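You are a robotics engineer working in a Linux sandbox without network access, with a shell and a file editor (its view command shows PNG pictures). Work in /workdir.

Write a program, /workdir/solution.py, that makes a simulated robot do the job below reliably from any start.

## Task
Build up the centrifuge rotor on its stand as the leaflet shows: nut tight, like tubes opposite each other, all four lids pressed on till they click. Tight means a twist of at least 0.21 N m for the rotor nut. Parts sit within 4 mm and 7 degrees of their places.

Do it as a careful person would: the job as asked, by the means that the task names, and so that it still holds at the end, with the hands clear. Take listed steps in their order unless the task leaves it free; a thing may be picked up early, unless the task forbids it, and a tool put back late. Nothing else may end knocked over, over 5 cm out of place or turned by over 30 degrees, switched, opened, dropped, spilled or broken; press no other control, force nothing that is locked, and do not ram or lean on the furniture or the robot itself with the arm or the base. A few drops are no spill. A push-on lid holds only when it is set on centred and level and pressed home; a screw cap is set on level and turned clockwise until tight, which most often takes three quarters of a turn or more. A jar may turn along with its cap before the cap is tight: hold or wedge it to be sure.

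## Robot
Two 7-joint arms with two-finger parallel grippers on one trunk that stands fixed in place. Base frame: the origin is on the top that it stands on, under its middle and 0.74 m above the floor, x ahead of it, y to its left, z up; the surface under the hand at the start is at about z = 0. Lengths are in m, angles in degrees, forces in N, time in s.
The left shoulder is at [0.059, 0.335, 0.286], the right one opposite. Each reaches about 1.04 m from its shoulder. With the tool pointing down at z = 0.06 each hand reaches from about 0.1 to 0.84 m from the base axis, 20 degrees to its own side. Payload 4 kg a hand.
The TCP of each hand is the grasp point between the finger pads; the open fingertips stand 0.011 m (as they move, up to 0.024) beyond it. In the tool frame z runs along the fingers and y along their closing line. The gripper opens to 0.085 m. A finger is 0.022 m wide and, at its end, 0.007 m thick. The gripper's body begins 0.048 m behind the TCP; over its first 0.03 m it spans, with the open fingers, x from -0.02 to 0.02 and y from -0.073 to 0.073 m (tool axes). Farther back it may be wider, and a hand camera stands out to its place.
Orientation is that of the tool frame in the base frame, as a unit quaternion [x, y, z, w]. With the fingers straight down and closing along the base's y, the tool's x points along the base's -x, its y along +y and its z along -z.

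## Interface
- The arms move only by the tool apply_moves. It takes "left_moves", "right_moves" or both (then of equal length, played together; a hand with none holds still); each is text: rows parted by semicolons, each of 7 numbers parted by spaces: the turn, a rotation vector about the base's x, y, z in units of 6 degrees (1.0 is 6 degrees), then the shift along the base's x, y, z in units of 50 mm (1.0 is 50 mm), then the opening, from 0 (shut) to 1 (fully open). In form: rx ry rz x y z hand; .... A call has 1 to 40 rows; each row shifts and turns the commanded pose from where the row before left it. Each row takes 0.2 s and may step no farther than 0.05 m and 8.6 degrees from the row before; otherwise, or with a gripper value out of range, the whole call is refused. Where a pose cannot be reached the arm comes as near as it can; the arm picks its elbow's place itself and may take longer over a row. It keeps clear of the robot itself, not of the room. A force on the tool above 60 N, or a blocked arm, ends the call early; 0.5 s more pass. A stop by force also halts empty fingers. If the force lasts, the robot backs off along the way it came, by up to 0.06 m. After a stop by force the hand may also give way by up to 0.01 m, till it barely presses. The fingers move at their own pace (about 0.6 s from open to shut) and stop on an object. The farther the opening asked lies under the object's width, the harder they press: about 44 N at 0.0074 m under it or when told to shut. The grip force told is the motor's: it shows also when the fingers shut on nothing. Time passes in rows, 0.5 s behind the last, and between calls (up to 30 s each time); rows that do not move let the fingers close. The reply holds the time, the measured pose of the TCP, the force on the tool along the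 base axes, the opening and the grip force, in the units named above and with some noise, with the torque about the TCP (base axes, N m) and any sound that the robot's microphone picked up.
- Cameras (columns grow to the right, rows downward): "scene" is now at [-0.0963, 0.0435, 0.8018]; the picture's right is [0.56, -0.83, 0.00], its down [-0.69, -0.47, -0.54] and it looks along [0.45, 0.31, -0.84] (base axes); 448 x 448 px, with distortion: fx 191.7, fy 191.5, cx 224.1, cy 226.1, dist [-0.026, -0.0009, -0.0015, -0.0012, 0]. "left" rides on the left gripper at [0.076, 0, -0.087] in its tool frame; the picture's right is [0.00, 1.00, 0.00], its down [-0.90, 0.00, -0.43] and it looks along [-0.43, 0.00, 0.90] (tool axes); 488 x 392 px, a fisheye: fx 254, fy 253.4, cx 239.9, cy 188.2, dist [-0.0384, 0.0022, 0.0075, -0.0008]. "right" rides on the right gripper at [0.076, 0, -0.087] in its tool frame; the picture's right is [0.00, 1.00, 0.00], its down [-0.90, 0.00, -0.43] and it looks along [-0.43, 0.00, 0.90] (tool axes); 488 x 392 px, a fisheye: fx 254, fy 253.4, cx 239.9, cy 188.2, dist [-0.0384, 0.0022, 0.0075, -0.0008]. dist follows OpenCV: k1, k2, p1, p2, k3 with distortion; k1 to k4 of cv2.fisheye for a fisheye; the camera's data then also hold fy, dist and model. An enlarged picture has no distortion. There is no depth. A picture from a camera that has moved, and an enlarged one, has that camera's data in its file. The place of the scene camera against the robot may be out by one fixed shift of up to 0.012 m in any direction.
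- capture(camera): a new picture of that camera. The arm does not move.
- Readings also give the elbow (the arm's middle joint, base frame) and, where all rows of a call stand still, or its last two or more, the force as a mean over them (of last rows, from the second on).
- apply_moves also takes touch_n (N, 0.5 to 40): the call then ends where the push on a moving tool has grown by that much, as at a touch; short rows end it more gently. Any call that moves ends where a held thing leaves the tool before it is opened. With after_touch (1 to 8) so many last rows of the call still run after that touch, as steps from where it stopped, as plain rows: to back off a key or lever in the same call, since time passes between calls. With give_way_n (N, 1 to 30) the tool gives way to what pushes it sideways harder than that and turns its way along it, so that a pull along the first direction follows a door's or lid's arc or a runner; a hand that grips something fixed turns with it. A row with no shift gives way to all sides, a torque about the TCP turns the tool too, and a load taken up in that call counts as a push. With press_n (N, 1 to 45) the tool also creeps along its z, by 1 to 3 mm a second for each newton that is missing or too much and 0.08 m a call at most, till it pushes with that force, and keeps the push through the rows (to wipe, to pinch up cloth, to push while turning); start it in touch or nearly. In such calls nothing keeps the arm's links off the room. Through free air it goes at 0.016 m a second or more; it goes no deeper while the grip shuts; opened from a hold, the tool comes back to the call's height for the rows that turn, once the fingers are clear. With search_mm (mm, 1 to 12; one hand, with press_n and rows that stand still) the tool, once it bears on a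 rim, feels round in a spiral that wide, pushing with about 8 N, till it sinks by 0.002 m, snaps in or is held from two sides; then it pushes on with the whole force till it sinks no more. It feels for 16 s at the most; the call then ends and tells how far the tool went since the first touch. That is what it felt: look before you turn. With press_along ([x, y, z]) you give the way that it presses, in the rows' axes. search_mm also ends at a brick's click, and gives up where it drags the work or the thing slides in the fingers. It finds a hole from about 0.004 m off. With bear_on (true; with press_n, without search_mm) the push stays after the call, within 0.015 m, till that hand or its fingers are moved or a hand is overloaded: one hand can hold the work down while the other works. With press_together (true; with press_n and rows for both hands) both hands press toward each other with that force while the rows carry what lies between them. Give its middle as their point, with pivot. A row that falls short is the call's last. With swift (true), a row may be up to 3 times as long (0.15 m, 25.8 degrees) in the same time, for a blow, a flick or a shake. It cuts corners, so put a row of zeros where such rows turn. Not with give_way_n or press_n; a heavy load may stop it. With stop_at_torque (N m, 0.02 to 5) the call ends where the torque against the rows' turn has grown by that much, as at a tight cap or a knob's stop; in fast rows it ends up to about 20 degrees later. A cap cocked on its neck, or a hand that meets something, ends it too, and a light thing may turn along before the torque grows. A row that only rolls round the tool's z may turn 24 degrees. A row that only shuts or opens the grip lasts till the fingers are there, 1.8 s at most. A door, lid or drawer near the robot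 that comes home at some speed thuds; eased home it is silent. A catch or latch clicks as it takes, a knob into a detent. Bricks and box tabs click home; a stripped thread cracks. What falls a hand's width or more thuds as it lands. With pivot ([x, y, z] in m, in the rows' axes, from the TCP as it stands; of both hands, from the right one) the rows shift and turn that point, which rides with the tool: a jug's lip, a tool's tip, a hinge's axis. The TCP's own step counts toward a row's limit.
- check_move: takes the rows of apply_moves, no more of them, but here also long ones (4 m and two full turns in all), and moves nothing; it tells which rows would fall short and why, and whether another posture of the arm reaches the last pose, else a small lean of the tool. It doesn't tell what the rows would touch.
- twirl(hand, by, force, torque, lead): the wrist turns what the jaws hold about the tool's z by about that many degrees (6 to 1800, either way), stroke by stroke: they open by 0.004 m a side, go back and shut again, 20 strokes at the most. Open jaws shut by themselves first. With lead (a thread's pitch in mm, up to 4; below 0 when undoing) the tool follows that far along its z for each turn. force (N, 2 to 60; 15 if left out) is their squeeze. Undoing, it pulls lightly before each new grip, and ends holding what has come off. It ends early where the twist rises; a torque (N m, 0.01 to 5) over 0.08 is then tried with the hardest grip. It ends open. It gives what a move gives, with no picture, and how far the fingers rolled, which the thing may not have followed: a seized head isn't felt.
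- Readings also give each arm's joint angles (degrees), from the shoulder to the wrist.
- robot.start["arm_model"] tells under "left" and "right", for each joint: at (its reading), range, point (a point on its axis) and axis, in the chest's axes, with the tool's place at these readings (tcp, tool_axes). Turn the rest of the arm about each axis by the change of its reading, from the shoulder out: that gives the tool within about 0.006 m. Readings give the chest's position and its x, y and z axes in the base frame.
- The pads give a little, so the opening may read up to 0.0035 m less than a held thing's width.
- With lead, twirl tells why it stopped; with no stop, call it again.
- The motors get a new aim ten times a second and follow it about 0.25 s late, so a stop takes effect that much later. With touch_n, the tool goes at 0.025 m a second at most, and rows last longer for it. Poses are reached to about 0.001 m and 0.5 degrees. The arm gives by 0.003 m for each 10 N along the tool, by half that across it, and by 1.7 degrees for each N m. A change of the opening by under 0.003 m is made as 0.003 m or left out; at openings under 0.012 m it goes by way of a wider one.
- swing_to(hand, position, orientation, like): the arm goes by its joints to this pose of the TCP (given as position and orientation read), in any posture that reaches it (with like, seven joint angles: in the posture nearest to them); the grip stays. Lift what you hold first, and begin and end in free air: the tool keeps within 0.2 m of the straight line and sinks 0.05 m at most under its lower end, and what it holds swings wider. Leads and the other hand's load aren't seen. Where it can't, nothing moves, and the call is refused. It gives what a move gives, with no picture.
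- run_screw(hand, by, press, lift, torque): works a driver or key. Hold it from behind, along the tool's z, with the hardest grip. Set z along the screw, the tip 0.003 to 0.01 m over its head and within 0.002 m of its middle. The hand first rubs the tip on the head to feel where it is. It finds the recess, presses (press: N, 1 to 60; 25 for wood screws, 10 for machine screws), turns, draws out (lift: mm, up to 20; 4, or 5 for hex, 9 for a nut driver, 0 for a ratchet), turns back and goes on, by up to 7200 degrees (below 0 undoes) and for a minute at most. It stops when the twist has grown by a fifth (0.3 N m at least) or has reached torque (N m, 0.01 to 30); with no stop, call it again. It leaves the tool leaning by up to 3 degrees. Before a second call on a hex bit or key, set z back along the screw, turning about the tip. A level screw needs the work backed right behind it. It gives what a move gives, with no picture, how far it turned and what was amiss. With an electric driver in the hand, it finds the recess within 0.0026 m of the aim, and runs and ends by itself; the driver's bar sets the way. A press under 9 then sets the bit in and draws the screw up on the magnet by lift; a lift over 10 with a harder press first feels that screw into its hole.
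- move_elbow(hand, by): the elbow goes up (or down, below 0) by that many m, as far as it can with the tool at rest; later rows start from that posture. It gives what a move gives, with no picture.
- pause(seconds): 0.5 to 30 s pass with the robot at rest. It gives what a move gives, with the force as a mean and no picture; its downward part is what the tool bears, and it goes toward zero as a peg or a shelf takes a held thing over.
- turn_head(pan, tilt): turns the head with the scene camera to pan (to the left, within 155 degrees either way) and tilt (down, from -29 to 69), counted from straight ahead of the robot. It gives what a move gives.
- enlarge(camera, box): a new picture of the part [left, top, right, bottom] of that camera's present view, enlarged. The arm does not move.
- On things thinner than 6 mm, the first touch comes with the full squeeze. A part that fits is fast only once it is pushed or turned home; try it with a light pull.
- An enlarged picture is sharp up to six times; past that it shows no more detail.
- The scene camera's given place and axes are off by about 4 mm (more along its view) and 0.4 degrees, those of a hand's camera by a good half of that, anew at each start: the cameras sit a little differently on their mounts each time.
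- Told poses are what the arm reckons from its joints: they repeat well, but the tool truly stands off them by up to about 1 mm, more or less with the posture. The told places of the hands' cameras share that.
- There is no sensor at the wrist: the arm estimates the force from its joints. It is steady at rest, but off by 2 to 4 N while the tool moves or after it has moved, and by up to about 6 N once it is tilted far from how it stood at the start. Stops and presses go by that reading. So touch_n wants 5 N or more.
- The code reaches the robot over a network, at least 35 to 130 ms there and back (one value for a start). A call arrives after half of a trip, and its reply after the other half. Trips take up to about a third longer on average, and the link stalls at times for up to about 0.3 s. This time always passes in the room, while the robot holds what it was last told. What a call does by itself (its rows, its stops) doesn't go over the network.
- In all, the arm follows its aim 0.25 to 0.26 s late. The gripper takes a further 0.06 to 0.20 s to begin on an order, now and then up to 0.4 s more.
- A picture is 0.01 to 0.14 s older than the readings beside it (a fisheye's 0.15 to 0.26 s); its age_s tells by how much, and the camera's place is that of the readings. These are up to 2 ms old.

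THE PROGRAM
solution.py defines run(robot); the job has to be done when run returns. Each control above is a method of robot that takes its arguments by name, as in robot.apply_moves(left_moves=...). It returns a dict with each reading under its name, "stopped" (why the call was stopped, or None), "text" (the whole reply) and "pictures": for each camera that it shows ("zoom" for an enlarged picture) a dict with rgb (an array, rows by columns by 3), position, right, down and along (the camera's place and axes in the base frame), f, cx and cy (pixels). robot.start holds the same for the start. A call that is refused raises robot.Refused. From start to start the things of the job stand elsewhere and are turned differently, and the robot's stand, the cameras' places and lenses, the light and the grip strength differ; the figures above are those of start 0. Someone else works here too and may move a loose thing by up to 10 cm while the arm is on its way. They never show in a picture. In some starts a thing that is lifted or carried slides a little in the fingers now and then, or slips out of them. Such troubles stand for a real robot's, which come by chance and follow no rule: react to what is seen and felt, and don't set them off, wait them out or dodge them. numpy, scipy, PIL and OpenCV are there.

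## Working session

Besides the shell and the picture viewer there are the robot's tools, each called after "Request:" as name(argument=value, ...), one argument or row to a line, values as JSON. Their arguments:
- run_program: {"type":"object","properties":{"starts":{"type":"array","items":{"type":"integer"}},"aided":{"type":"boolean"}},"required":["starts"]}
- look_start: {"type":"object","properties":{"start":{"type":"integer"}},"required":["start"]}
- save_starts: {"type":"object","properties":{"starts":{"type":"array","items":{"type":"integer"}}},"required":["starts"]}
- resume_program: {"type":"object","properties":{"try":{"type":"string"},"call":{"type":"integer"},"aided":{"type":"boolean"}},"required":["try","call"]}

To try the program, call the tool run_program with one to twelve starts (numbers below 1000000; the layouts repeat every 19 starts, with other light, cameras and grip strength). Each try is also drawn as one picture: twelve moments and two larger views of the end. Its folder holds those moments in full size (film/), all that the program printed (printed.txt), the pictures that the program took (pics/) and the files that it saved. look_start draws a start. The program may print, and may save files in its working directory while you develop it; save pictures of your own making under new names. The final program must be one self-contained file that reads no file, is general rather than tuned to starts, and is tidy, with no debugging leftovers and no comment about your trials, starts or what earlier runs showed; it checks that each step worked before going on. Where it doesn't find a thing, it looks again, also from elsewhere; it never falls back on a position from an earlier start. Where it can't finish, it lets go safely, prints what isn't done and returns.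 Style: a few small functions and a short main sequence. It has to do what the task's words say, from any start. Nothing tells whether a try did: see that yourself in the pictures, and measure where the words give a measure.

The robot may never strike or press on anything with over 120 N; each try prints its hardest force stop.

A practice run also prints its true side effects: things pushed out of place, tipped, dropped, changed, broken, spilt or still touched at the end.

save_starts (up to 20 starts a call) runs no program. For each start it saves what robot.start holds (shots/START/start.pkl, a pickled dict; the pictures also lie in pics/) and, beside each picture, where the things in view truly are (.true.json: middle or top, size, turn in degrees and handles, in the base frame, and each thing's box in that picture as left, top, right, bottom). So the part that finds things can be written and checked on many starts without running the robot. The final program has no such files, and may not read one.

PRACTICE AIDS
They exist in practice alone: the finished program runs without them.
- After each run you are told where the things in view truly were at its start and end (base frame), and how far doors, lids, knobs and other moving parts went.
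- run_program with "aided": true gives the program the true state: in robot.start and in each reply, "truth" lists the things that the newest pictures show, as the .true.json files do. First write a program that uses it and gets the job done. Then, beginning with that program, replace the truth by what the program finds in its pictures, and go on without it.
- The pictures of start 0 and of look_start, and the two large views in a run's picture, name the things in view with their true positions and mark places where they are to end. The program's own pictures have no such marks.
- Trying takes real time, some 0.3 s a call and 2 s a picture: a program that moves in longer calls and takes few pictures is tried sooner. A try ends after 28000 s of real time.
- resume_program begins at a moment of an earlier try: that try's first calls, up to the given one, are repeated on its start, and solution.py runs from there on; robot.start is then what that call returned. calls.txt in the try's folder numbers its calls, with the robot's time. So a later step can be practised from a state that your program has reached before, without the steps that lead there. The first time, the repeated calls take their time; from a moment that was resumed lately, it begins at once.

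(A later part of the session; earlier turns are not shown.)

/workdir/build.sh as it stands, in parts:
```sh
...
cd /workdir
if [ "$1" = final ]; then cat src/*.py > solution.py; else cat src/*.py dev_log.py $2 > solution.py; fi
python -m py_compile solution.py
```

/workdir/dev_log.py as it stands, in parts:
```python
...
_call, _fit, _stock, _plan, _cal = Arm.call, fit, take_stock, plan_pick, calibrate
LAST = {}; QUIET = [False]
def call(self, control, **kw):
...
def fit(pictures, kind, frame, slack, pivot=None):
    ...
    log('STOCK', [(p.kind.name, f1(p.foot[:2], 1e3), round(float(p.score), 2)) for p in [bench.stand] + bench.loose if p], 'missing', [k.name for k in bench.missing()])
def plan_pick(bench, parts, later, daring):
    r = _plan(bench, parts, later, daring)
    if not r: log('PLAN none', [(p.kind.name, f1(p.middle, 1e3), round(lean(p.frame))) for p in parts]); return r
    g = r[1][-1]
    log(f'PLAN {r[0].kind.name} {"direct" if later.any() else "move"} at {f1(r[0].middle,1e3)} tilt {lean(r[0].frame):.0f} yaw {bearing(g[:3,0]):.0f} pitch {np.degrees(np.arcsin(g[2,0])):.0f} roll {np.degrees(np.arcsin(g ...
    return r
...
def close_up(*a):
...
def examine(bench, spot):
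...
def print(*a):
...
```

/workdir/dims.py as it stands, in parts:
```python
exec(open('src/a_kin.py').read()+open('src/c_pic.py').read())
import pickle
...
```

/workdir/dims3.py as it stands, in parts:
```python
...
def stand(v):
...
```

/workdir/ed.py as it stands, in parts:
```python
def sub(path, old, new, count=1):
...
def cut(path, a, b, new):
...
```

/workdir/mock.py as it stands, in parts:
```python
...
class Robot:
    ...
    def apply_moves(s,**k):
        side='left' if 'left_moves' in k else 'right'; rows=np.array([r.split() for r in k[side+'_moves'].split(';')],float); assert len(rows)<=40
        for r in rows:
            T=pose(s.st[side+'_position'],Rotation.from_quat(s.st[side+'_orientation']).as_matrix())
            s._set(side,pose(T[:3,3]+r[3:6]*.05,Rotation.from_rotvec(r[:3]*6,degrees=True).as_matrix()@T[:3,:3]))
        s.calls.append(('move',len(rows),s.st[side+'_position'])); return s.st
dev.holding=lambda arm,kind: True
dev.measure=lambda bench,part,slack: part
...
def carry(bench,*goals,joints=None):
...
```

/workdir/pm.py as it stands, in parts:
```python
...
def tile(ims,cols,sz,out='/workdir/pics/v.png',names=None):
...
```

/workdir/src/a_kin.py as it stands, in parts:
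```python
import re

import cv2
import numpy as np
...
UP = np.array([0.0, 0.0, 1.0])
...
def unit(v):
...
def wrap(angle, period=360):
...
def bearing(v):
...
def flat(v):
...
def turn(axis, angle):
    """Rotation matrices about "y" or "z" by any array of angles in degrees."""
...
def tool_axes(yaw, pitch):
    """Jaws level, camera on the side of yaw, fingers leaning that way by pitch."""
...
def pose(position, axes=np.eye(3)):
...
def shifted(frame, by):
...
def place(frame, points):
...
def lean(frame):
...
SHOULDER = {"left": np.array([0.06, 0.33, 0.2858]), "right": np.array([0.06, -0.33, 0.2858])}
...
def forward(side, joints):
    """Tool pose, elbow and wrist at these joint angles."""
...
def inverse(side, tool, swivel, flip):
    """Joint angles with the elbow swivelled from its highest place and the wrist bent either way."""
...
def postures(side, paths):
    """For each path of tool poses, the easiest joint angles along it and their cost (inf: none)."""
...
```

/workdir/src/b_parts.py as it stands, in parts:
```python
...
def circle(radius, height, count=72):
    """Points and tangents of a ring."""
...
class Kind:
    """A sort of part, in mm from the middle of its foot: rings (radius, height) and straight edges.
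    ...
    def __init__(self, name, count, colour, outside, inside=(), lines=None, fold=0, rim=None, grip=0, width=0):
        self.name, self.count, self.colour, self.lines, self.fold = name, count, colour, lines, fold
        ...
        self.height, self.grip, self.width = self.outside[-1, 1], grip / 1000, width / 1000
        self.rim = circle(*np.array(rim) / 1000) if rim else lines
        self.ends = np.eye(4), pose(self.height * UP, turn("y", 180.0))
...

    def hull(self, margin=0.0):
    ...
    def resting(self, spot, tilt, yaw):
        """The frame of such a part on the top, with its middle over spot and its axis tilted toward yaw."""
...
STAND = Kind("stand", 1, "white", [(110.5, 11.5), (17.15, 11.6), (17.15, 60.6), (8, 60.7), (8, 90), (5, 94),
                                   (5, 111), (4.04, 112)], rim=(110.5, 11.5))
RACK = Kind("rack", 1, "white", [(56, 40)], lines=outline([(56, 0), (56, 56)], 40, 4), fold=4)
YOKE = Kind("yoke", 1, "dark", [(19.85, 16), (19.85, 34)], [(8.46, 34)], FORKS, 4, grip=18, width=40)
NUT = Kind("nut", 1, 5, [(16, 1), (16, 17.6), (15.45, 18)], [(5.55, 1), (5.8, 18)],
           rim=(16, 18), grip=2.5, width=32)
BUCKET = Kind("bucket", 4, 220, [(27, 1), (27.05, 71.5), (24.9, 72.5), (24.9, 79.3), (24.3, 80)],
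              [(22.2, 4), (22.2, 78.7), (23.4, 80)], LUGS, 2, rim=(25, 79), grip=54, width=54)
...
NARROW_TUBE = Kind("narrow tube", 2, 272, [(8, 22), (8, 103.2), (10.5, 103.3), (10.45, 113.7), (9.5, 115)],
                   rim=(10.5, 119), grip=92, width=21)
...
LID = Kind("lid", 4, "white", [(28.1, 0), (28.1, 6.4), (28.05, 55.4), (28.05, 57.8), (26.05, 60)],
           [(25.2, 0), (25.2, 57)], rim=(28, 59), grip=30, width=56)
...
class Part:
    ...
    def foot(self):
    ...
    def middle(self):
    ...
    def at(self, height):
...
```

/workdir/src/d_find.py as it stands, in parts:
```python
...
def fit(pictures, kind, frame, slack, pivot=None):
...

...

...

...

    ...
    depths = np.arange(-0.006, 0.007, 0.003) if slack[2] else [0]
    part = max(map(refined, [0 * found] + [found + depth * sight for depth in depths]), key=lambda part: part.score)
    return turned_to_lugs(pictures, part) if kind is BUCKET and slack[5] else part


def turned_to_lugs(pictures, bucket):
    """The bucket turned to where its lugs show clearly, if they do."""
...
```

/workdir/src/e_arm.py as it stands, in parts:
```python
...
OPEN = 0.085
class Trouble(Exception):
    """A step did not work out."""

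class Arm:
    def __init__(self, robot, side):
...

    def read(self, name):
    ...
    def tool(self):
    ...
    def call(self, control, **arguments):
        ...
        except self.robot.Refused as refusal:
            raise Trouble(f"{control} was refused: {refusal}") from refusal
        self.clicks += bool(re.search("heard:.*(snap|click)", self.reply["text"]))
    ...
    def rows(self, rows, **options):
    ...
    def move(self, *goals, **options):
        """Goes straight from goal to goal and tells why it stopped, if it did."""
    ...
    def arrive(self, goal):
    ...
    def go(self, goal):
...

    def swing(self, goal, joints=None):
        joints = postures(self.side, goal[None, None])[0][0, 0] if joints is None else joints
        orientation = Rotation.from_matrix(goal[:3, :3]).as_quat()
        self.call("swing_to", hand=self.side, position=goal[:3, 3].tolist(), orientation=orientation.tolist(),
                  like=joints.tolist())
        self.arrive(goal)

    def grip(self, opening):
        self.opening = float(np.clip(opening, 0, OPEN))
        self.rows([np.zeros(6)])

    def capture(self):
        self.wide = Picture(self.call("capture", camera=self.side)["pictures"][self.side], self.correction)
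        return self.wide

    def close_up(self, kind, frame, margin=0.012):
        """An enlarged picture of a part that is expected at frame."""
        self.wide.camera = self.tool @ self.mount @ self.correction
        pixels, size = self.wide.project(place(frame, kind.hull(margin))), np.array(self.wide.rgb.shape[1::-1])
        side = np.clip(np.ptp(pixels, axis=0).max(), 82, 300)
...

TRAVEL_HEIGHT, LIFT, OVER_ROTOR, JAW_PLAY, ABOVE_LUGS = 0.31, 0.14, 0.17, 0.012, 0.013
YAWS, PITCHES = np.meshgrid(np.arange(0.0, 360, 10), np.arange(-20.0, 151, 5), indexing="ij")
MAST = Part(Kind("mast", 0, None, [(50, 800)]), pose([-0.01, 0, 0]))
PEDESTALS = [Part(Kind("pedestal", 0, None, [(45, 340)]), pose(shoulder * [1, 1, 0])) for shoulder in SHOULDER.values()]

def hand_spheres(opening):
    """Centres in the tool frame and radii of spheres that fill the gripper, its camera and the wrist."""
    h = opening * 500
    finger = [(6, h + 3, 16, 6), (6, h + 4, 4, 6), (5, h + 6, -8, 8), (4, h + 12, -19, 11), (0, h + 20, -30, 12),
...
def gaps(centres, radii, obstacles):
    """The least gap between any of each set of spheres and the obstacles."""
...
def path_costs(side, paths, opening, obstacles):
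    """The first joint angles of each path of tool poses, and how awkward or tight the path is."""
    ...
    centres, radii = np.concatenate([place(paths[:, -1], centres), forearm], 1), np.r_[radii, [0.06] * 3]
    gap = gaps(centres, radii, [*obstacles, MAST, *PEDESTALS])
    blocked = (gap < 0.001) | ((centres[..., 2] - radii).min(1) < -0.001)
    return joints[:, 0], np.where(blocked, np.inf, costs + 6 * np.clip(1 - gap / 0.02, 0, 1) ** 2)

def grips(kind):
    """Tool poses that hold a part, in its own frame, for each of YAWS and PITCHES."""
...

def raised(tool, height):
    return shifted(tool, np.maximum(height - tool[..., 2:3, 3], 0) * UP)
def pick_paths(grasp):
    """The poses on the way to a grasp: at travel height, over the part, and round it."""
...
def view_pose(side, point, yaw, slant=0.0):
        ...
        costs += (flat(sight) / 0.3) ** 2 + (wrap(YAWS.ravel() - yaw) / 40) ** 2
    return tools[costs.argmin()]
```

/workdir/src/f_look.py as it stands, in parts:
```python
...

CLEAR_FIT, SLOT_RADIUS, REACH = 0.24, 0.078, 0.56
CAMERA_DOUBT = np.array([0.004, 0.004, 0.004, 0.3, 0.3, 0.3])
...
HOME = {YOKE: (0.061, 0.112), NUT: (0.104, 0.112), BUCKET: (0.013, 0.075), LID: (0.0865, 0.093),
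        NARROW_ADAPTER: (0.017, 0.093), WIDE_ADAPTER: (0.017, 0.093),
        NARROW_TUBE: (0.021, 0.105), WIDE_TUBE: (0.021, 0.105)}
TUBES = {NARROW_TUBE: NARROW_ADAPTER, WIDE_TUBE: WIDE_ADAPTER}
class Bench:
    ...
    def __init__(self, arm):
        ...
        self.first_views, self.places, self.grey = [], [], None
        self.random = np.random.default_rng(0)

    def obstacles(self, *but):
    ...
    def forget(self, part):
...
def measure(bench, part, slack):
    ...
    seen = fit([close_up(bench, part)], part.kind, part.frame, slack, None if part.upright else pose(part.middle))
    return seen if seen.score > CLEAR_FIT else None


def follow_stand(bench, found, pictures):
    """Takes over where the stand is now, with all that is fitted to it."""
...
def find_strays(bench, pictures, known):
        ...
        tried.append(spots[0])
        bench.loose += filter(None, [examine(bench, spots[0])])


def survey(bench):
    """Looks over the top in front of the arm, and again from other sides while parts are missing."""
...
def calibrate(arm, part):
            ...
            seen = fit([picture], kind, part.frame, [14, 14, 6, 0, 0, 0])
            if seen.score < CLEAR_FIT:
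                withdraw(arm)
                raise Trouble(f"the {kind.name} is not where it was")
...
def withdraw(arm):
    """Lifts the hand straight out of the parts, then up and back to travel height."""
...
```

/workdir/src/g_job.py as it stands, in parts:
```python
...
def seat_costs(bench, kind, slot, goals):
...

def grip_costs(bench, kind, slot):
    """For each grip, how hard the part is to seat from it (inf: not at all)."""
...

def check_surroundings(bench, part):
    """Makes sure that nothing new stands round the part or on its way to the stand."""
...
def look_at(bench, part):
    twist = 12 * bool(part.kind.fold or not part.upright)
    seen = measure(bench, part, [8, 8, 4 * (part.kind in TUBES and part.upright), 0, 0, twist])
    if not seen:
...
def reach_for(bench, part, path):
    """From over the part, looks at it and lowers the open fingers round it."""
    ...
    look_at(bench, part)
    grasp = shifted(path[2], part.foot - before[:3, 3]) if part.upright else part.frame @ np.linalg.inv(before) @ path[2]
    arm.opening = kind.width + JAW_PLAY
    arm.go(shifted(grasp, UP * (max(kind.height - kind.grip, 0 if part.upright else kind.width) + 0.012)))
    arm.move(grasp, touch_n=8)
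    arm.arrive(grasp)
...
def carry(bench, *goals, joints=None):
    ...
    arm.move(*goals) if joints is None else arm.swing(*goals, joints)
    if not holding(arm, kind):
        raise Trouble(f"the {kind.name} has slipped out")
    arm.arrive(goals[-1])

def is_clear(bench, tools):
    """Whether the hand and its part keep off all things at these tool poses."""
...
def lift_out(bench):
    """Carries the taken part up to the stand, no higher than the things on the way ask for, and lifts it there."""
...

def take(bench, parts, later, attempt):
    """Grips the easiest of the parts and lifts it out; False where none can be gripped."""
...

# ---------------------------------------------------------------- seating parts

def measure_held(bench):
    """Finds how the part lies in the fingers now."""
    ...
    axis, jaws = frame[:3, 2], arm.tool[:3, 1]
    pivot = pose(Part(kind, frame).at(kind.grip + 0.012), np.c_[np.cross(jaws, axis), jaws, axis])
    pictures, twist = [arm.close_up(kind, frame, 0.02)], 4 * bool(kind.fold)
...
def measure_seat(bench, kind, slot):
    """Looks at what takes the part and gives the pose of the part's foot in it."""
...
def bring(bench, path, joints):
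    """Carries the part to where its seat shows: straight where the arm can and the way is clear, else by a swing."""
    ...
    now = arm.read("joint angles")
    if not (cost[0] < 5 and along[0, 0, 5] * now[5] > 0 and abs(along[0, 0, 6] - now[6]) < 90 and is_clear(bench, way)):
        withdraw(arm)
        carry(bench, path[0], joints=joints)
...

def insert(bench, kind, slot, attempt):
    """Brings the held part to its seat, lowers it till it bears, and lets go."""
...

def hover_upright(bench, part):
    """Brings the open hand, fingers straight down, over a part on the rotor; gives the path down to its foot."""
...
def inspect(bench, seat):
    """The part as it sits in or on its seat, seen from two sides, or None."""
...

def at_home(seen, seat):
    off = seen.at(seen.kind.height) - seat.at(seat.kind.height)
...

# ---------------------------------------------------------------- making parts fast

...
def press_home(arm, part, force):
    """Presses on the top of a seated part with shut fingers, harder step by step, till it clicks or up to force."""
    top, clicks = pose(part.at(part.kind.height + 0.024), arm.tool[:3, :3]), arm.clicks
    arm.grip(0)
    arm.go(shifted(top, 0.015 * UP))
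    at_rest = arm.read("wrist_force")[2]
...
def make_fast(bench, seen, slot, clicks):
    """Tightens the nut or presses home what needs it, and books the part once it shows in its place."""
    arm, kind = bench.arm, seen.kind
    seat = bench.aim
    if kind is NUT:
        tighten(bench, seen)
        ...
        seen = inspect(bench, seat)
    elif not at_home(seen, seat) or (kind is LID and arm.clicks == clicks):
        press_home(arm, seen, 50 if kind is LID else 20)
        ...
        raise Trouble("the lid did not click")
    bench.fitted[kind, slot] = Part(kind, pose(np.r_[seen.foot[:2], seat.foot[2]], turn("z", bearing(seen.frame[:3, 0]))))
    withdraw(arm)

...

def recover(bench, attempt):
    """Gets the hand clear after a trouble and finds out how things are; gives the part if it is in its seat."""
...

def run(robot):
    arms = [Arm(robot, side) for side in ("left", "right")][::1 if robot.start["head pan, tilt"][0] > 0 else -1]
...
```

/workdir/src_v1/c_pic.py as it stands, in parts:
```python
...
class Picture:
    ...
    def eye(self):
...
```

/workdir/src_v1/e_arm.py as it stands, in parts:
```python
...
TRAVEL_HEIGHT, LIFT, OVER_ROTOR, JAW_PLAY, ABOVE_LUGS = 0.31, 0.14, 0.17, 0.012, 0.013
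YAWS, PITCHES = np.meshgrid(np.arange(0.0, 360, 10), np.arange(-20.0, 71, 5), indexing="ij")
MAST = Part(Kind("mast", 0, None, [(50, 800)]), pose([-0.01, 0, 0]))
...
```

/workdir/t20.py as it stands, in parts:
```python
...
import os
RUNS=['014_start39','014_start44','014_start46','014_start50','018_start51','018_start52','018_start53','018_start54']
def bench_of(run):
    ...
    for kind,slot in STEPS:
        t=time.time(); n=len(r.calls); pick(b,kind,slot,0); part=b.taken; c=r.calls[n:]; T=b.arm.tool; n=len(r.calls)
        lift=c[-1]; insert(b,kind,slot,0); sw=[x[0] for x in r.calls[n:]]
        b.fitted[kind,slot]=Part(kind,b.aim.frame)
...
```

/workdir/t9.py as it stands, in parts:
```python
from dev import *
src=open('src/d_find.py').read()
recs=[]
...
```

Request:
resume_program(
  try="025_start58",
  call=225,
  aided=true,
)

```text
start 58: the program ran to its end; ended at 616 s after 8 calls; force stops 0; side effects: none; picture: runs/027_start58/film.png
truly, at the start (base frame, m): rotor stand middle [0.541, 0.267, 0.056], turned 180.0 degrees; rotor yoke middle [0.782, 0.224, 0.017], turned -177.0 degrees; rotor bucket middle [0.371, 0.425, 0.04], turned -101.0 degrees; wide tube adapter middle [0.668, 0.524, 0.044], turned -85.0 degrees; wide harvest tube middle [0.242, 0.299, 0.058], turned 29.0 degrees; rotor bucket middle [0.365, 0.312, 0.04], turned -14.0 degrees; narrow tube adapter middle [0.851, 0.507, 0.044], turned 174.0 degrees; narrow harvest tube middle [0.386, 0.228, 0.063], turned 178.0 degrees; rotor bucket middle [0.581, 0.51, 0.04], turned -82.0 degrees; wide tube adapter middle [0.774, 0.468, 0.044], turned 33.0 degrees; wide harvest tube middle [0.184, 0.274, 0.058], turned -79.0 degrees; rotor bucket middle [0.141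, 0.196, 0.04], turned 84.0 degrees; narrow tube adapter middle [0.725, 0.384, 0.044], turned -57.0 degrees; narrow harvest tube middle [0.322, 0.23, 0.063], turned 178.0 degrees; rotor nut middle [0.5, 0.441, 0.009], turned 166.0 degrees; bucket lid middle [0.16, 0.447, 0.03], turned 11.0 degrees
truly, at the end (base frame, m): rotor stand middle [0.541, 0.267, 0.056], turned 180.0 degrees; rotor yoke middle [0.541, 0.267, 0.078], turned -157.0 degrees; rotor bucket middle [0.511, 0.339, 0.053], turned 113.0 degrees; wide tube adapter middle [0.668, 0.524, 0.044], turned -85.0 degrees; wide harvest tube middle [0.242, 0.299, 0.058], turned 29.0 degrees; rotor bucket middle [0.469, 0.237, 0.053], turned 22.0 degrees; narrow tube adapter middle [0.851, 0.507, 0.044], turned 174.0 degrees; narrow harvest tube middle [0.386, 0.228, 0.063], turned 178.0 degrees; rotor bucket middle [0.613, 0.297, 0.053], turned -158.0 degrees; wide tube adapter middle [0.774, 0.468, 0.044], turned 33.0 degrees; wide harvest tube middle [0.184, 0.274, 0.058], turned -79.0 degrees; rotor bucket middle [0.57, 0.194, 0.053], turned 113.0 degrees; narrow tube adapter middle [0.725, 0.384, 0.044], turned -57.0 degrees; narrow harvest tube middle [0.322, 0.23, 0.063], turned 178.0 degrees; rotor nut middle [0.541, 0.267, 0.104], turned 142.0 degrees; bucket lid middle [0.16, 0.447, 0.03], turned 11.0 degrees
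0 [576.1 194.0 110.3]
1 t: 609.8
left_position: [0.5734, 0.1933, 0.0913]
left_orientation: [0.981, -0.082, -0.171, -0.024]
left_wrist_force: [0.9, -0.9, -0.6]
left_mean force: [-0.88, -0.84, 2.92]
left_torque: [0.15, 0.15, -0.39]
left_width: 0.0533
left_grasp_force: 30.6
left_joint angles: [8.4, 57.9, -14.6, 58.0, 10.4, 85.3, -11.6]
left_elbow: [0.413, 0.284, 0.5111]
right_position: [0.3599, -0.4292, 0.4503]
right_orientation: [1.0, 0.0, 0.0, -0.002]
right_wrist_force: [-0.7, -0.7, -0.5]
right_mean force: [-0.72, -0.61, -0.39]
right_torque: [-0.1, -0.23, -0.06]
right_width: 0.0853
right_grasp_force: 0.0
right_joint angles: [-7.3, 0.6, 11.7, 79.7, -0.3, 99.8, 18.9]
right_elbow: [0.065, -0.3361, 0.7069]
left joints allow a turn about the tool's z of: [210.0, -190.0]
the left tool went since the first touch: [-0.0027, -0.0007, -0.0191]
chest position: [0.0, 0.0001, 0.2859]
chest axes: [[1.0, 0.0, 0.0], [0.0, 1.0, 0.0], [0.0, 0.0, 1.0]]
head pan, tilt: [32.9, 55.4]
stopped in row 3 (left hand): it sank and bears again, or is held from two sides; the commanded pose is now the measured one
2 [573.4 193.3 91.3] [ 0.9 -0.4  0.2]
3 [573.4 193.3 91.2]
```

```bash
cd /workdir; cp -r src src_v2; cat > p1.py <<'E'
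from ed import *
B,D,E_,F,G='src/b_parts.py','src/d_find.py','src/e_arm.py','src/f_look.py','src/g_job.py'
sub(B,'''        self.rim = circle(''','''        self.mouth = 2 * self.inside[self.inside[:, 1] == self.height, 0].sum()
        self.rim = circle(''')
sub(D,'''    part = max(map(refined, [0 * found] + [found + depth * sight for depth in depths]), key=lambda part: part.score)
    return turned_to_lugs(pictures, part) if kind is BUCKET and slack[5] else part
''','''    part = max(map(refined, [0 * found] + [found + depth * sight for depth in depths]), key=lambda part: part.score)
    return turned_to_lugs(pictures, part) if kind is BUCKET and slack[5] and part.upright else part
''')
cut(E_,'    def swing(self, goal, joints=None):','    def grip(self','''    def swing(self, goal, joints=None):
        """Goes by the joints; where that is refused, by way of a high pose with the fingers down."""
        joints = postures(self.side, goal[None, None])[0][0, 0] if joints is None else joints
        try:
            self.swing_directly(goal, joints)
        except Refusal:
            midway = ((self.tool + goal)[:3, 3] / 2 - SHOULDER[self.side]) * [1, 1, 0]
            high = pose(SHOULDER[self.side] + 0.42 * unit(unit(midway) + [0.5, 0, 0]) + 0.1 * UP, tool_axes(0.0, 0.0))
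            via = np.r_[inverse(self.side, high, 0, 1)[:6], (self.read("joint angles")[6] + joints[6]) / 2]
            self.swing_directly(forward(self.side, via)[0], via)
            self.swing_directly(goal, joints)

    def swing_directly(self, goal, joints):
        orientation = Rotation.from_matrix(goal[:3, :3]).as_quat()
        self.call("swing_to", hand=self.side, position=goal[:3, 3].tolist(), orientation=orientation.tolist(),
                  like=joints.tolist())
        self.arrive(goal)

''')
sub(E_,'''class Arm:''','''class Refusal(Trouble):
    """The robot refused a call and did not move."""


class Arm:''')
sub(E_,'raise Trouble(f"{control} was refused','raise Refusal(f"{control} was refused')
cut(E_,'MAST = ','\n\ndef hand_spheres','''ROBOT = [Part(Kind("mast", 0, None, [(50, 800)]), pose([-0.01, 0, 0])),
         *[Part(Kind("shoulder", 0, None, [(52, 400)]), pose(point * [1, 1, 0])) for point in SHOULDER.values()]]
''')
sub(E_,'''    gap = gaps(centres, radii, [*obstacles, MAST, *PEDESTALS])
''','''    gap, (hand, sizes) = gaps(centres, radii, [*obstacles, *ROBOT]), hand_spheres(OPEN)
    for tools in np.swapaxes(paths, 0, 1)[:-1]:
        gap = np.minimum(gap, gaps(place(tools, hand), sizes, ROBOT))
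''')
cut(E_,'def grips(kind):','def raised(','''def top_grips(kind):
    """Tool poses that hold a part near its top, in its own frame, for each of YAWS and PITCHES."""
    axes = tool_axes(YAWS, PITCHES)
    height = kind.grip + 0.011 * (abs(axes[..., 2, 2]) + abs(axes[..., 2, 0]))
    height += ABOVE_LUGS * (kind is BUCKET) * (abs(wrap(YAWS, 180)) > 30)
    return pose(height[..., None] * UP - PAD * axes[..., 2], axes)


''')
sub(E_,'TRAVEL_HEIGHT, LIFT, OVER_ROTOR, JAW_PLAY, ABOVE_LUGS = 0.31, 0.14, 0.17, 0.012, 0.013','''TRAVEL_HEIGHT, LIFT, OVER_ROTOR, JAW_PLAY, ABOVE_LUGS = 0.31, 0.14, 0.17, 0.012, 0.013
PAD = 0.0105  # from the TCP to the middle of what the fingers cover when they hold something''')
sub(E_,'np.arange(-20.0, 151, 5)','np.arange(-20.0, 71, 5)')
sub(E_,'''    return tools[costs.argmin()]
''','''    if costs.min() == np.inf:
        raise Trouble("a place is out of sight")
    return tools[costs.argmin()]
''')
sub(F,'''        self.random = np.random.default_rng(0)
''','''        self.trying, self.failed = np.eye(4), []
''')
sub(F,'''    return seen if seen.score > CLEAR_FIT else None


def follow''','''    return seen if seen.score > (CLEAR_FIT if part.upright else FAINT_FIT) else None


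def follow''')
sub(F,'CLEAR_FIT, SLOT_RADIUS, REACH = 0.24, 0.078, 0.56','CLEAR_FIT, FAINT_FIT, SLOT_RADIUS, REACH = 0.24, 0.17, 0.078, 0.56')
sub(F,'''        bench.loose += filter(None, [examine(bench, spots[0])])
''','''        with suppress(Trouble):
            bench.loose += filter(None, [examine(bench, spots[0])])
''')
sub('src/a_kin.py','import re\n','import re\nfrom contextlib import suppress\n')

cut(G,'def grip_costs(','def check_surroundings','''def seating_grips(bench, kind, slot):
    """The grips from which the part can be seated, and how hard that is from each."""
    grips = top_grips(kind)
    costs = seat_costs(bench, kind, slot, bench.seat(kind, slot) @ grips.reshape(-1, 4, 4))[2]
    fold = 2 if kind is BUCKET else len(YAWS)
    costs = np.tile(costs.reshape(fold, -1).min(0), fold).reshape(YAWS.shape)
    askew = abs(wrap(YAWS, 180))
    costs += (kind is BUCKET) * np.where(askew > 30, 12, (askew / 20) ** 2) + (np.minimum(PITCHES, 0) / 8) ** 2
    return grips[costs < np.inf], costs[costs < np.inf]


def moving_grips(kind):
    """Grips anywhere along the part; those cost more from which it can only be laid down, not stood up."""
    axes = tool_axes(*np.meshgrid(YAWS[:, 0], np.arange(-135.0, 136, 7.5))).reshape(-1, 3, 3)
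    shares = (0.2, 0.4) if kind is BUCKET else (0.2, 0.45, 0.65, 0.88)
    grips = np.concatenate([pose(share * kind.height * UP - PAD * axes[..., 2], axes) for share in shares])
    centres, radii = hand_spheres(kind.width)
    body = centres[:, 2] < -0.06
    grips = grips[gaps(place(grips, centres[body]), radii[body], [Part(kind, np.eye(4))]) > 0]
    stands = (lean(grips) > 110) & (grips[:, 2, 0] > -0.3) & (grips[:, 2, 3] > 0.3 * kind.height)
    return grips, np.where(stands, 0, 10) + 2 * (grips[:, 2, 3] / kind.height - 0.6) ** 2


def retry_costs(bench, tools):
    """Extra costs for tool poses like those with which this step has failed."""
    costs = np.zeros(len(tools))
    for failed in bench.failed:
        alike = np.interp((tools[:, :3, :3] * failed[:3, :3]).sum((1, 2)), [2.8, 3], [0, 8])
        costs += alike * (flat(tools[:, :3, 3] - failed[:3, 3]) < 0.015)
    return costs


def grasp_options(part, grips, costs):
    """Tool poses that take the part as it rests with the fingertips off the top, and their costs."""
    grasps = part.frame @ grips
    tips = grasps[:, 2, 3] + (PAD + 0.011) * grasps[:, 2, 2] - 0.011 * abs(grasps[:, 2, 0])
    costs = costs + ((180 - lean(grasps)) / 25) ** 2 + (grasps[:, 2, 1] / 0.2) ** 2
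    usable = (lean(grasps) > 105) & (abs(grasps[:, 2, 1]) < 0.5) & (tips > -0.008)
    return shifted(grasps, np.maximum(0.002 - tips, 0)[:, None] * UP)[usable], costs[usable]


def neighbours(bench, part):
    """The things to keep the hand off when taking the part: all but those that it sits in."""
    axis = np.linspace(part.foot, part.at(part.kind.height), 5)[None]
    holders = [other for other in bench.obstacles(*bench.loose) + bench.loose if other.kind is RACK or other not in bench.loose]
    return bench.obstacles(part, *[other for other in holders if lean(part.frame) < 30 and gaps(axis, 0, [other])[0] <= 0])


def plan_pick(bench, parts, grips):
    """The easiest of the parts, the path to its grasp and the joints that start it; None where there is no way."""
    plans = []
    for part in parts:
        grasps, costs = grasp_options(part, *grips)
        if len(grasps):
            paths = pick_paths(grasps)
            joints, tight = path_costs(bench.arm.side, paths, part.kind.width + JAW_PLAY, neighbours(bench, part))
            costs = costs + tight + retry_costs(bench, grasps)
            plans.append((costs.min(), part, paths[costs.argmin()], joints[costs.argmin()]))
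    cost, *plan = min(plans, key=lambda plan: plan[0], default=[np.inf])
    return plan if cost < np.inf else None


def holding(arm):
    """Whether something keeps the fingers from shutting as far as they were told."""
    return arm.read("width") > arm.opening + 0.003


''')
sub(G,'''    holders = [other for other in bench.obstacles(*bench.loose) + bench.loose if other.kind is RACK or other not in bench.loose]
    return bench.obstacles(part, *[other for other in holders if lean(part.frame) < 30 and gaps(axis, 0, [other])[0] <= 0])
''','''    holders = bench.obstacles(*[other for other in bench.loose if other.kind is not RACK])
    holders = [other for other in holders if lean(part.frame) < 30 and gaps(axis, 0, [other])[0] <= 0]
    return bench.obstacles(part, *holders)
''')
sub(G,'''    twist = 12 * bool(part.kind.fold or not part.upright)
''','''    twist = 12 * bool(part.kind.fold or not part.upright)
''')
sub(G,'''    grasp = shifted(path[2], part.foot - before[:3, 3]) if part.upright else part.frame @ np.linalg.inv(before) @ path[2]
    arm.opening = kind.width + JAW_PLAY
    arm.go(shifted(grasp, UP * (max(kind.height - kind.grip, 0 if part.upright else kind.width) + 0.012)))
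''','''    change = pose(part.foot - before[:3, 3]) if lean(before) % 180 == 0 else part.frame @ np.linalg.inv(before)
    grasp, top = change @ path[2], place(part.frame, kind.hull())[:, 2].max()
    arm.opening = kind.width + JAW_PLAY
    arm.go(raised(grasp, top + 0.034))
''')
sub(G,'''    change = pose(part.foot - before[:3, 3]) if lean(before) % 180 == 0 else part.frame @ np.linalg.inv(before)
''','''    stands = abs(part.frame[2, 2]) > 0.97
    change = pose(part.foot - before[:3, 3]) if stands else part.frame @ np.linalg.inv(before)
''')
sub(G,'''    if not holding(arm, kind):
        raise Trouble(f"the {kind.name} has slipped out")
    arm.arrive(goals[-1])''','''    if not holding(arm):
        raise Trouble(f"the {kind.name} has slipped out")
    arm.arrive(goals[-1])''')
cut(G,'def take(bench','# ---------------------------------------------------------------- seating parts','''def approach(bench, part, path, joints):
    bench.trying = path[2]
    withdraw(bench.arm)
    bench.arm.swing(path[0], joints)
    bench.arm.go(path[1])
    return part, path


def take(bench, parts, grips):
    """Grips the easiest of the parts and lifts it out; False where none can be gripped."""
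    arm, plan = bench.arm, plan_pick(bench, parts, grips)
    if plan and plan[0].kind is BUCKET and plan[0].upright:
        look_at(bench, approach(bench, *plan)[0])
        plan = plan_pick(bench, plan[:1], grips)
    if not plan:
        return False
    part, path = approach(bench, *plan)
    if len(bench.failed) < 2:
        check_surroundings(bench, part)
    reach_for(bench, part, path)
    arm.grip(part.kind.width - 0.012 if part.kind.width > 0.03 else 0)
    if not holding(arm) or arm.read("width") > part.kind.width + 0.004:
        arm.grip(part.kind.width + JAW_PLAY)
        raise Trouble(f"the {part.kind.name} is not gripped as it should be")
    bench.taken, bench.held = part, np.linalg.inv(arm.tool) @ part.frame
    bench.held[1, 3] = 0
    bench.forget(part)
    lift_out(bench)
    return True


def let_go(bench, opening):
    bench.arm.grip(opening)
    bench.taken = None
    withdraw(bench.arm)


def set_down(bench):
    """Stands the held part on a place that has come free, or lays it there where it or the grip asks for that."""
    arm, kind, others, spots = bench.arm, bench.taken.kind, bench.obstacles(), np.array(bench.places)
    crowding = 60 * np.maximum(0.12 - gaps(spots[:, None], 0, others), 0)
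    crowding += (np.maximum(abs(flat(spots - SHOULDER[arm.side]) - 0.48) - 0.15, 0) / 0.1) ** 2
    level = pose(np.zeros(3), turn("z", 90 - bearing(bench.held[1, :3])))
    tilts = {YOKE: [0.0], NARROW_TUBE: [90.0, -90.0]}.get(kind, [0.0, 90.0, -90.0])
    ways = [(index, tilt, yaw) for index in crowding.argsort()[:3] for tilt in tilts for yaw in YAWS[:, 0]]
    frames = np.array([kind.resting(spots[index], tilt, yaw) @ level for index, tilt, yaw in ways])
    paths, opening = pick_paths(frames @ np.linalg.inv(bench.held)), min(kind.width + 2 * JAW_PLAY, OPEN)
    joints, costs = path_costs(arm.side, paths, opening, others)
    costs += [crowding[index] + abs(tilt) / 8 for index, tilt, _ in ways] + retry_costs(bench, paths[:, 2])
    best = np.where(gaps(place(frames, kind.hull()), 0, others) > 0.002, costs, np.inf).argmin()
    if costs[best] == np.inf:
        raise Trouble(f"the {kind.name} cannot be set down as it is held")
    bench.trying = paths[best, 2]
    withdraw(arm)
    carry(bench, paths[best, 0], joints=joints[best])
    carry(bench, paths[best, 1])
    arm.move(shifted(paths[best, 2], -0.004 * UP), touch_n=8)
    bench.loose.append(Part(kind, frames[best]))
    let_go(bench, opening)


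def pick(bench, kind, slot):
    """Takes a part by a grip from which it can be seated; where there is none, it first sets the part down anew."""
    seating = seating_grips(bench, kind, slot)
    for _ in range(4):
        parts = [part for part in bench.loose if part.kind is kind]
        parts = [part for part in parts if flat(part.middle - bench.stand.foot) < STAND.radius] or parts
        if take(bench, [part for part in parts if part.upright or kind is not BUCKET], seating):
            return
        if not take(bench, parts, moving_grips(kind)):
            break
        measure_held(bench)
        set_down(bench)
    raise Trouble(f"no {kind.name} can be taken")


''')
sub(G,'''    best = np.where(gaps(place(frames, kind.hull()), 0, others) > 0.002, costs, np.inf).argmin()
''','''    costs[gaps(place(frames, kind.hull()), 0, others) < 0.002] = np.inf
    best = costs.argmin()
''')
cut(G,'    pivot = pose(Part(kind, frame).at(kind.grip','    if seen.score < CLEAR_FIT:','''    pivot = pose(arm.tool[:3, 3] + PAD * arm.tool[:3, 2], np.c_[np.cross(jaws, axis), jaws, axis])
    pictures, twist = [arm.close_up(kind, frame, 0.02)], 4 * (kind is YOKE)
    near = fit(pictures, kind, frame, [2, 0.6, 4, 0, 0, twist], pivot)
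    far = fit(pictures, kind, frame, [12, 0.6, 20, 0, 20, twist], pivot)
    seen = far if far.score > near.score + 0.03 else near
''')
sub(G,'''    if seen.score < CLEAR_FIT:
        raise Trouble(f"the {kind.name} does not show''','''    if seen.score < FAINT_FIT:
        raise Trouble(f"the {kind.name} does not show''')
sub(G,'''    if not (cost[0] < 5 and along[0, 0, 5] * now[5] > 0 and abs(along[0, 0, 6] - now[6]) < 90 and is_clear(bench, way)):
''','''    easy = cost[0] < 5 and along[0, 0, 5] * now[5] > 0 and abs(along[0, 0, 6] - now[6]) < 90
    if not easy or not is_clear(bench, way) or len(bench.failed) > 2:
''')
cut(G,'def insert(','def hover_upright','''def lower(bench, foot_at):
    """Lowers the held part till it bears, and feels for the way in where that is too soon."""
    arm, kind = bench.arm, bench.taken.kind
    home, entry = HOME[kind]
    lowest = home + (0.013 if kind in TUBES.values() else -0.004)

    def is_in():
        if not holding(arm):
            raise Trouble(f"the {kind.name} has slipped out")
        return (arm.tool @ bench.held)[2, 3] < max(lowest, home) + (0.004 if kind is NUT else 0.009)

    if not arm.move(foot_at(entry + 0.004), touch_n=10):
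        arm.move(foot_at(lowest), touch_n=10)
    if not is_in():
        arm.rows(np.zeros((3, 6)), press_n=10, search_mm=4, press_along=[0, 0, -1])
    if not is_in():
        raise Trouble(f"the {kind.name} did not go in")


def insert(bench, kind, slot):
    """Brings the held part to its seat, lines it up by sight, lowers it and lets go."""
    arm, (home, entry) = bench.arm, HOME[kind]
    turns = pose(np.zeros(3), turn("z", np.arange(0.0, 360, 180 if kind is BUCKET else 10)))
    paths, joints, costs = seat_costs(bench, kind, slot, bench.seat(kind, slot) @ turns @ np.linalg.inv(bench.held))
    costs += (abs(joints - arm.read("joint angles")).max(1) / 180) ** 2 + retry_costs(bench, paths[:, -1])
    best = costs.argmin()
    if costs[best] == np.inf:
        raise Trouble(f"the {kind.name} cannot be seated as it is held")
    bench.trying = paths[best, -1]
    bring(bench, paths[best], joints[best])
    seat = measure_seat(bench, kind, slot) @ turns[best]
    bench.aim = Part(kind, seat)

    def foot_at(height):
        return shifted(seat, (height - home) * UP) @ np.linalg.inv(bench.held)

    measure_held(bench)
    carry(bench, foot_at(OVER_ROTOR))
    arm.move(foot_at(entry + 0.012), touch_n=10)
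    measure_held(bench)
    lower(bench, foot_at)
    let_go(bench, kind.width + JAW_PLAY)


''')
cut(G,'def at_home(','# ---------------------------------------------------------------- making','''def lined_up(seen, seat):
    off = seen.at(seen.kind.height) - seat.at(seat.kind.height)
    turned = abs(wrap(bearing(seen.frame[:3, 0]) - bearing(seat.frame[:3, 0]), 180)) * (seen.kind is BUCKET)
    return flat(off) < 0.0045 and lean(seen.frame) < 6 and turned < 6


def at_home(seen, seat):
    return lined_up(seen, seat) and abs(seen.middle[2] - seat.middle[2]) < 0.0035


''')
sub(G,'''    """Presses on the top of a seated part with shut fingers, harder step by step, till it clicks or up to force."""''','''    """Presses on the top or the rim of a seated part, harder step by step, till it clicks or up to force."""''')
sub(G,'''    arm.grip(0)
    arm.go(shifted(top, 0.015''','''    arm.grip(part.kind.mouth)
    arm.go(shifted(top, 0.015''')
sub(G,'''    arm, kind = bench.arm, seen.kind
    seat = bench.aim
    if kind is NUT:''','''    arm, kind, seat = bench.arm, seen.kind, bench.aim
    if kind is NUT:''')
sub(G,'''    elif not at_home(seen, seat) or (kind is LID and arm.clicks == clicks):''','''    elif lined_up(seen, seat) and (not at_home(seen, seat) or (kind is LID and arm.clicks == clicks)):''')
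sub(G,'''    bench.fitted[kind, slot] = Part(kind, pose(np.r_[seen.foot[:2], seat.foot[2]], turn("z", bearing(seen.frame[:3, 0]))))
''','''    level = turn("z", bearing(seen.frame[:3, 0]))
    bench.fitted[kind, slot] = Part(kind, pose(np.r_[seen.foot[:2], seat.foot[2]], level))
''')
cut(G,'def recover(','def run(','''def recover(bench):
    """Gets the hand clear after a trouble and finds out how things are; gives the part if it is in its seat."""
    if not holding(bench.arm):
        bench.taken = None
    withdraw(bench.arm)
    if bench.taken and len(bench.failed) % 3 == 0:
        set_down(bench)
    if bench.taken:
        return None
    seen = bench.aim and inspect(bench, bench.aim)
    if not seen:
        withdraw(bench.arm)
        survey(bench)
    return seen


def fit_part(bench, kind, slot):
    """Takes a part, seats it and makes it fast; where a step goes wrong, it looks again and goes on from there."""
    clicks, bench.aim, bench.failed = bench.arm.clicks, None, []
    for attempt in range(10):
        try:
            seen = recover(bench) if attempt else None
            if seen and attempt % 3 == 2 and not (kind is LID and bench.arm.clicks > clicks):
                take(bench, [seen], seating_grips(bench, kind, slot))
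            elif not seen and not bench.taken:
                pick(bench, kind, slot)
            if bench.taken:
                insert(bench, kind, slot)
                seen = inspect(bench, bench.aim)
            if not seen:
                raise Trouble(f"the {kind.name} is not in its seat")
            make_fast(bench, seen, slot, clicks)
            return True
        except Trouble as trouble:
            print(f"Looking again: {trouble}")
            bench.failed.append(bench.trying)
    return False


def give_up(bench, steps):
    """Sets down what the hand still holds, and tells what is left undone."""
    try:
        if bench and bench.taken and holding(bench.arm):
            set_down(bench)
        elif bench:
            withdraw(bench.arm)
    except Trouble as trouble:
        print(f"Stopping: {trouble}")
    print("Not fitted:", ", ".join(kind.name for kind, _ in steps))


''')
sub('dev_log.py','''def plan_pick(bench, parts, later, daring):
    r = _plan(bench, parts, later, daring)''','''def plan_pick(bench, parts, grips):
    r = _plan(bench, parts, grips)''')
sub('dev_log.py','''{"direct" if later.any() else "move"}''','''{"direct" if len(grips[0]) < 690 else "move"} h={(np.linalg.inv(r[0].frame) @ g)[2,3]*1e3:.0f}''')
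sub('dev_log.py',"raise\n    LAST","raise\n    LAST")
sub('mock.py','dev.holding=lambda arm,kind: True','dev.holding=lambda arm: True')
sub('mock.py',"        s.calls.append(('move',len(rows)","        s.st[side+'_width']=0.02\n        s.calls.append(('move',len(rows)")
sub('t20.py','pick(b,kind,slot,0)','pick(b,kind,slot)'); sub('t20.py','insert(b,kind,slot,0)','insert(b,kind,slot)')
sub('t20.py',"'018_start54']","'018_start54']+[f'025_start{s}' for s in range(57,65)]")
E
python p1.py && ./build.sh dev && (timeout 550 python -u t20.py 9 11 > o1.txt 2>&1 & timeout 550 python -u t20.py 14 10 > o2.txt 2>&1; wait; cat o1.txt o2.txt)
```

```text
025_start58
  yoke            None from [782.5 221.5] pitch 15 swings 1 lift 0.025 leg 0.01 rows 9 straight 0.2s
  nut             None from [502.5 439.0] pitch 0 swings 1 lift 0.025 leg 0.02 rows 9 straight 0.2s
  bucket          0 from [582.5 509.0] pitch 15 swings 2 lift 0.025 leg 0.07 rows 12 straight 0.3s
  bucket          2 from [375.0 424.0] pitch 15 swings 2 lift 0.025 leg 0.05 rows 12 straight 0.3s
  bucket          1 from [367.5 311.5] pitch 10 swings 2 lift 0.025 leg 0.01 rows 9 SWING 0.3s
  bucket          3 from [142.5 194.0] pitch -20 swings 2 lift 0.145 leg 0.23 rows 19 straight 0.3s
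  narrow adapter  0 from [727.5 384.0] pitch 10 swings 1 lift 0.040 leg 0.06 rows 12 straight 0.2s
  narrow adapter  2 from [852.5 506.5] pitch 25 swings 1 lift 0.115 leg 0.23 rows 19 straight 0.2s
  wide adapter    1 from [670.0 521.5] pitch 5 swings 1 lift 0.025 leg 0.12 rows 13 straight 0.3s
  wide adapter    3 from [777.5 466.5] pitch 15 swings 1 lift 0.025 leg 0.15 rows 15 straight 0.2s
  narrow tube     0 from [387.5 226.5] pitch 0 swings 1 lift 0.070 leg 0.01 rows 10 straight 0.3s
  narrow tube     2 from [322.5 231.5] pitch 0 swings 1 lift 0.070 leg 0.07 rows 12 straight 0.2s
  wide tube       1 from [242.5 296.5] pitch 20 swings 1 lift 0.055 leg 0.14 rows 15 straight 0.3s
  wide tube       3 from [187.5 274.0] pitch 30 swings 1 lift 0.070 leg 0.20 rows 17 straight 0.2s
  lid             0 from [832.5 366.5] pitch 20 swings 1 lift 0.025 leg 0.14 rows 14 straight 0.4s
  lid             2 from [227.5 166.5] pitch 15 swings 1 lift 0.070 leg 0.16 rows 16 straight 0.3s
  lid             1 from [162.5 446.5] pitch 20 swings 1 lift 0.100 leg 0.25 rows 20 straight 0.3s
  lid             3 from [935.0 339.0] pitch 35 swings 1 lift 0.070 leg 0.23 rows 19 straight 0.2s
025_start60
  yoke            None from [845.0 269.0] pitch 20 swings 1 lift 0.025 leg 0.00 rows 9 straight 0.2s
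  nut             None from [450.0 466.5] pitch 5 swings 1 lift 0.055 leg 0.08 rows 13 straight 0.2s
  bucket          0 from [512.5 511.5] pitch 15 swings 2 lift 0.025 leg 0.06 rows 12 straight 0.4s
  bucket          2 from [325.0 459.0] pitch 15 swings 2 lift 0.145 leg 0.15 rows 16 straight 0.4s
  bucket          1 from [242.5 406.5] pitch 25 swings 2 lift 0.145 leg 0.21 rows 18 SWING 0.3s
  bucket          3 from [167.5 326.5] pitch 30 swings 2 lift 0.145 leg 0.27 rows 20 SWING 0.3s
  narrow adapter  0 from [702.5 459.0] pitch 5 swings 1 lift 0.025 leg 0.03 rows 10 straight 0.2s
  narrow adapter  2 from [732.5 554.0] pitch 15 swings 1 lift 0.115 leg 0.12 rows 14 straight 0.2s
  wide adapter    1 from [632.5 509.0] pitch 0 swings 1 lift 0.025 leg 0.05 rows 11 straight 0.2s
  wide adapter    3 from [967.5 406.5] pitch 45 swings 1 lift 0.025 leg 0.21 rows 17 straight 0.2s
  narrow tube     0 from [440.0 266.5] pitch 0 swings 1 lift 0.070 leg 0.02 rows 10 straight 0.3s
  narrow tube     2 from [377.5 271.5] pitch 0 swings 1 lift 0.070 leg 0.08 rows 13 straight 0.2s
  wide tube       1 from [447.5 344.0] pitch 0 swings 1 lift 0.025 leg 0.01 rows 9 straight 0.2s
  wide tube       3 from [245.0 334.0] pitch 20 swings 1 lift 0.070 leg 0.21 rows 17 straight 0.2s
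  lid             0 from [402.5 549.0] pitch 0 swings 1 lift 0.040 leg 0.16 rows 16 straight 0.3s
  lid             2 from [795.0 444.0] pitch 15 swings 1 lift 0.025 leg 0.07 rows 11 straight 0.3s
  lid             1 from [225.0 176.5] pitch 15 swings 1 lift 0.070 leg 0.23 rows 19 straight 0.3s
  lid             3 from [930.0 531.5] pitch 40 swings 1 lift 0.070 leg 0.23 rows 19 straight 0.2s
025_start63
  yoke            None from [227.5 -61.5] pitch 5 swings 1 lift 0.025 leg 0.00 rows 10 straight 0.2s
  nut             None from [280.0 -211.5] pitch 15 swings 1 lift 0.055 leg 0.04 rows 11 straight 0.2s
  bucket          0 from [680.0 -231.5] pitch 15 swings 2 lift 0.025 leg 0.08 rows 13 straight 0.3s
  bucket          2 from [630.0 -326.5] pitch 15 swings 2 lift 0.100 leg 0.10 rows 12 straight 0.3s
  bucket          1 from [527.5 -279.0] pitch 15 swings 2 lift 0.025 leg 0.00 rows 10 straight 0.3s
  bucket          3 from [857.5 -71.5] pitch 35 swings 2 lift 0.145 leg 0.23 rows 19 straight 0.3s
  narrow adapter  0 from [322.5 -274.0] pitch 10 swings 1 lift 0.025 leg 0.04 rows 11 straight 0.3s
  narrow adapter  2 from [160.0 -269.0] pitch 30 swings 1 lift 0.085 leg 0.17 rows 16 straight 0.2s
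  wide adapter    1 from [432.5 -319.0] pitch 0 swings 1 lift 0.025 leg 0.04 rows 10 straight 0.3s
  wide adapter    3 from [520.0 -369.0] pitch 0 swings 1 lift 0.025 leg 0.10 rows 12 straight 0.2s
  narrow tube     0 from [630.0 -49.0] pitch 5 swings 1 lift 0.070 leg 0.04 rows 11 straight 0.3s
  narrow tube     2 from [692.5 -49.0] pitch 10 swings 1 lift 0.070 leg 0.10 rows 13 straight 0.2s
  wide tube       1 from [672.5 -134.0] pitch 5 swings 1 lift 0.025 leg 0.06 rows 11 straight 0.2s
  wide tube       3 from [765.0 -16.5] pitch 20 swings 1 lift 0.070 leg 0.17 rows 15 straight 0.2s
  lid             0 from [770.0 -166.5] pitch 15 swings 1 lift 0.025 leg 0.15 rows 14 straight 0.4s
  lid             2 from [870.0 -179.0] pitch 25 swings 1 lift 0.055 leg 0.25 rows 20 straight 0.3s
  lid             1 from [242.5 -296.5] pitch 20 swings 1 lift 0.040 leg 0.11 rows 14 straight 0.3s
  lid             3 from [32.5 -219.0] pitch 35 swings 1 lift 0.100 leg 0.27 rows 20 straight 0.2s
025_start59
  yoke            None from [870.0 284.0] pitch 25 swings 1 lift 0.025 leg 0.03 rows 11 straight 0.2s
  nut             None from [680.0 579.0] pitch 5 swings 1 lift 0.115 leg 0.11 rows 14 straight 0.2s
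  bucket          0 from [520.0 556.5] pitch 15 swings 2 lift 0.025 leg 0.08 rows 13 straight 0.3s
  bucket          2 from [430.0 561.5] pitch 5 swings 2 lift 0.025 leg 0.12 rows 13 straight 0.3s
  bucket          1 from [372.5 436.5] pitch 15 swings 2 lift 0.025 leg 0.08 rows 13 straight 0.3s
  bucket          3 from [192.5 334.0] pitch 25 swings 2 lift 0.145 leg 0.23 rows 19 SWING 0.3s
  narrow adapter  0 from [615.0 519.0] pitch 0 swings 1 lift 0.025 leg 0.04 rows 10 straight 0.2s
  narrow adapter  2 from [747.5 511.5] pitch 15 swings 1 lift 0.025 leg 0.08 rows 13 straight 0.2s
  wide adapter    1 from [770.0 436.5] pitch 15 swings 1 lift 0.025 leg 0.04 rows 11 straight 0.3s
  wide adapter    3 from [840.0 566.5] pitch 25 swings 1 lift 0.025 leg 0.18 rows 16 straight 0.2s
  narrow tube     0 from [382.5 314.0] pitch 0 swings 1 lift 0.070 leg 0.07 rows 12 straight 0.3s
  narrow tube     2 from [320.0 296.5] pitch 0 swings 1 lift 0.115 leg 0.13 rows 15 straight 0.2s
  wide tube       1 from [730.0 166.5] pitch 10 swings 1 lift 0.025 leg 0.04 rows 10 straight 0.2s
  wide tube       3 from [180.0 251.5] pitch 25 swings 1 lift 0.115 leg 0.27 rows 20 straight 0.2s
  lid             0 from [232.5 541.5] pitch 10 swings 1 lift 0.040 leg 0.26 rows 20 straight 0.4s
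  lid             2 from [265.0 164.0] pitch 10 swings 1 lift 0.070 leg 0.20 rows 18 straight 0.3s
  lid             1 from [1000.0 459.0] pitch 50 swings 1 lift 0.085 leg 0.25 rows 20 straight 0.3s
  lid             3 from [1030.0 351.5] pitch 55 swings 1 lift 0.115 leg 0.26 rows 20 SWING 0.2s
```

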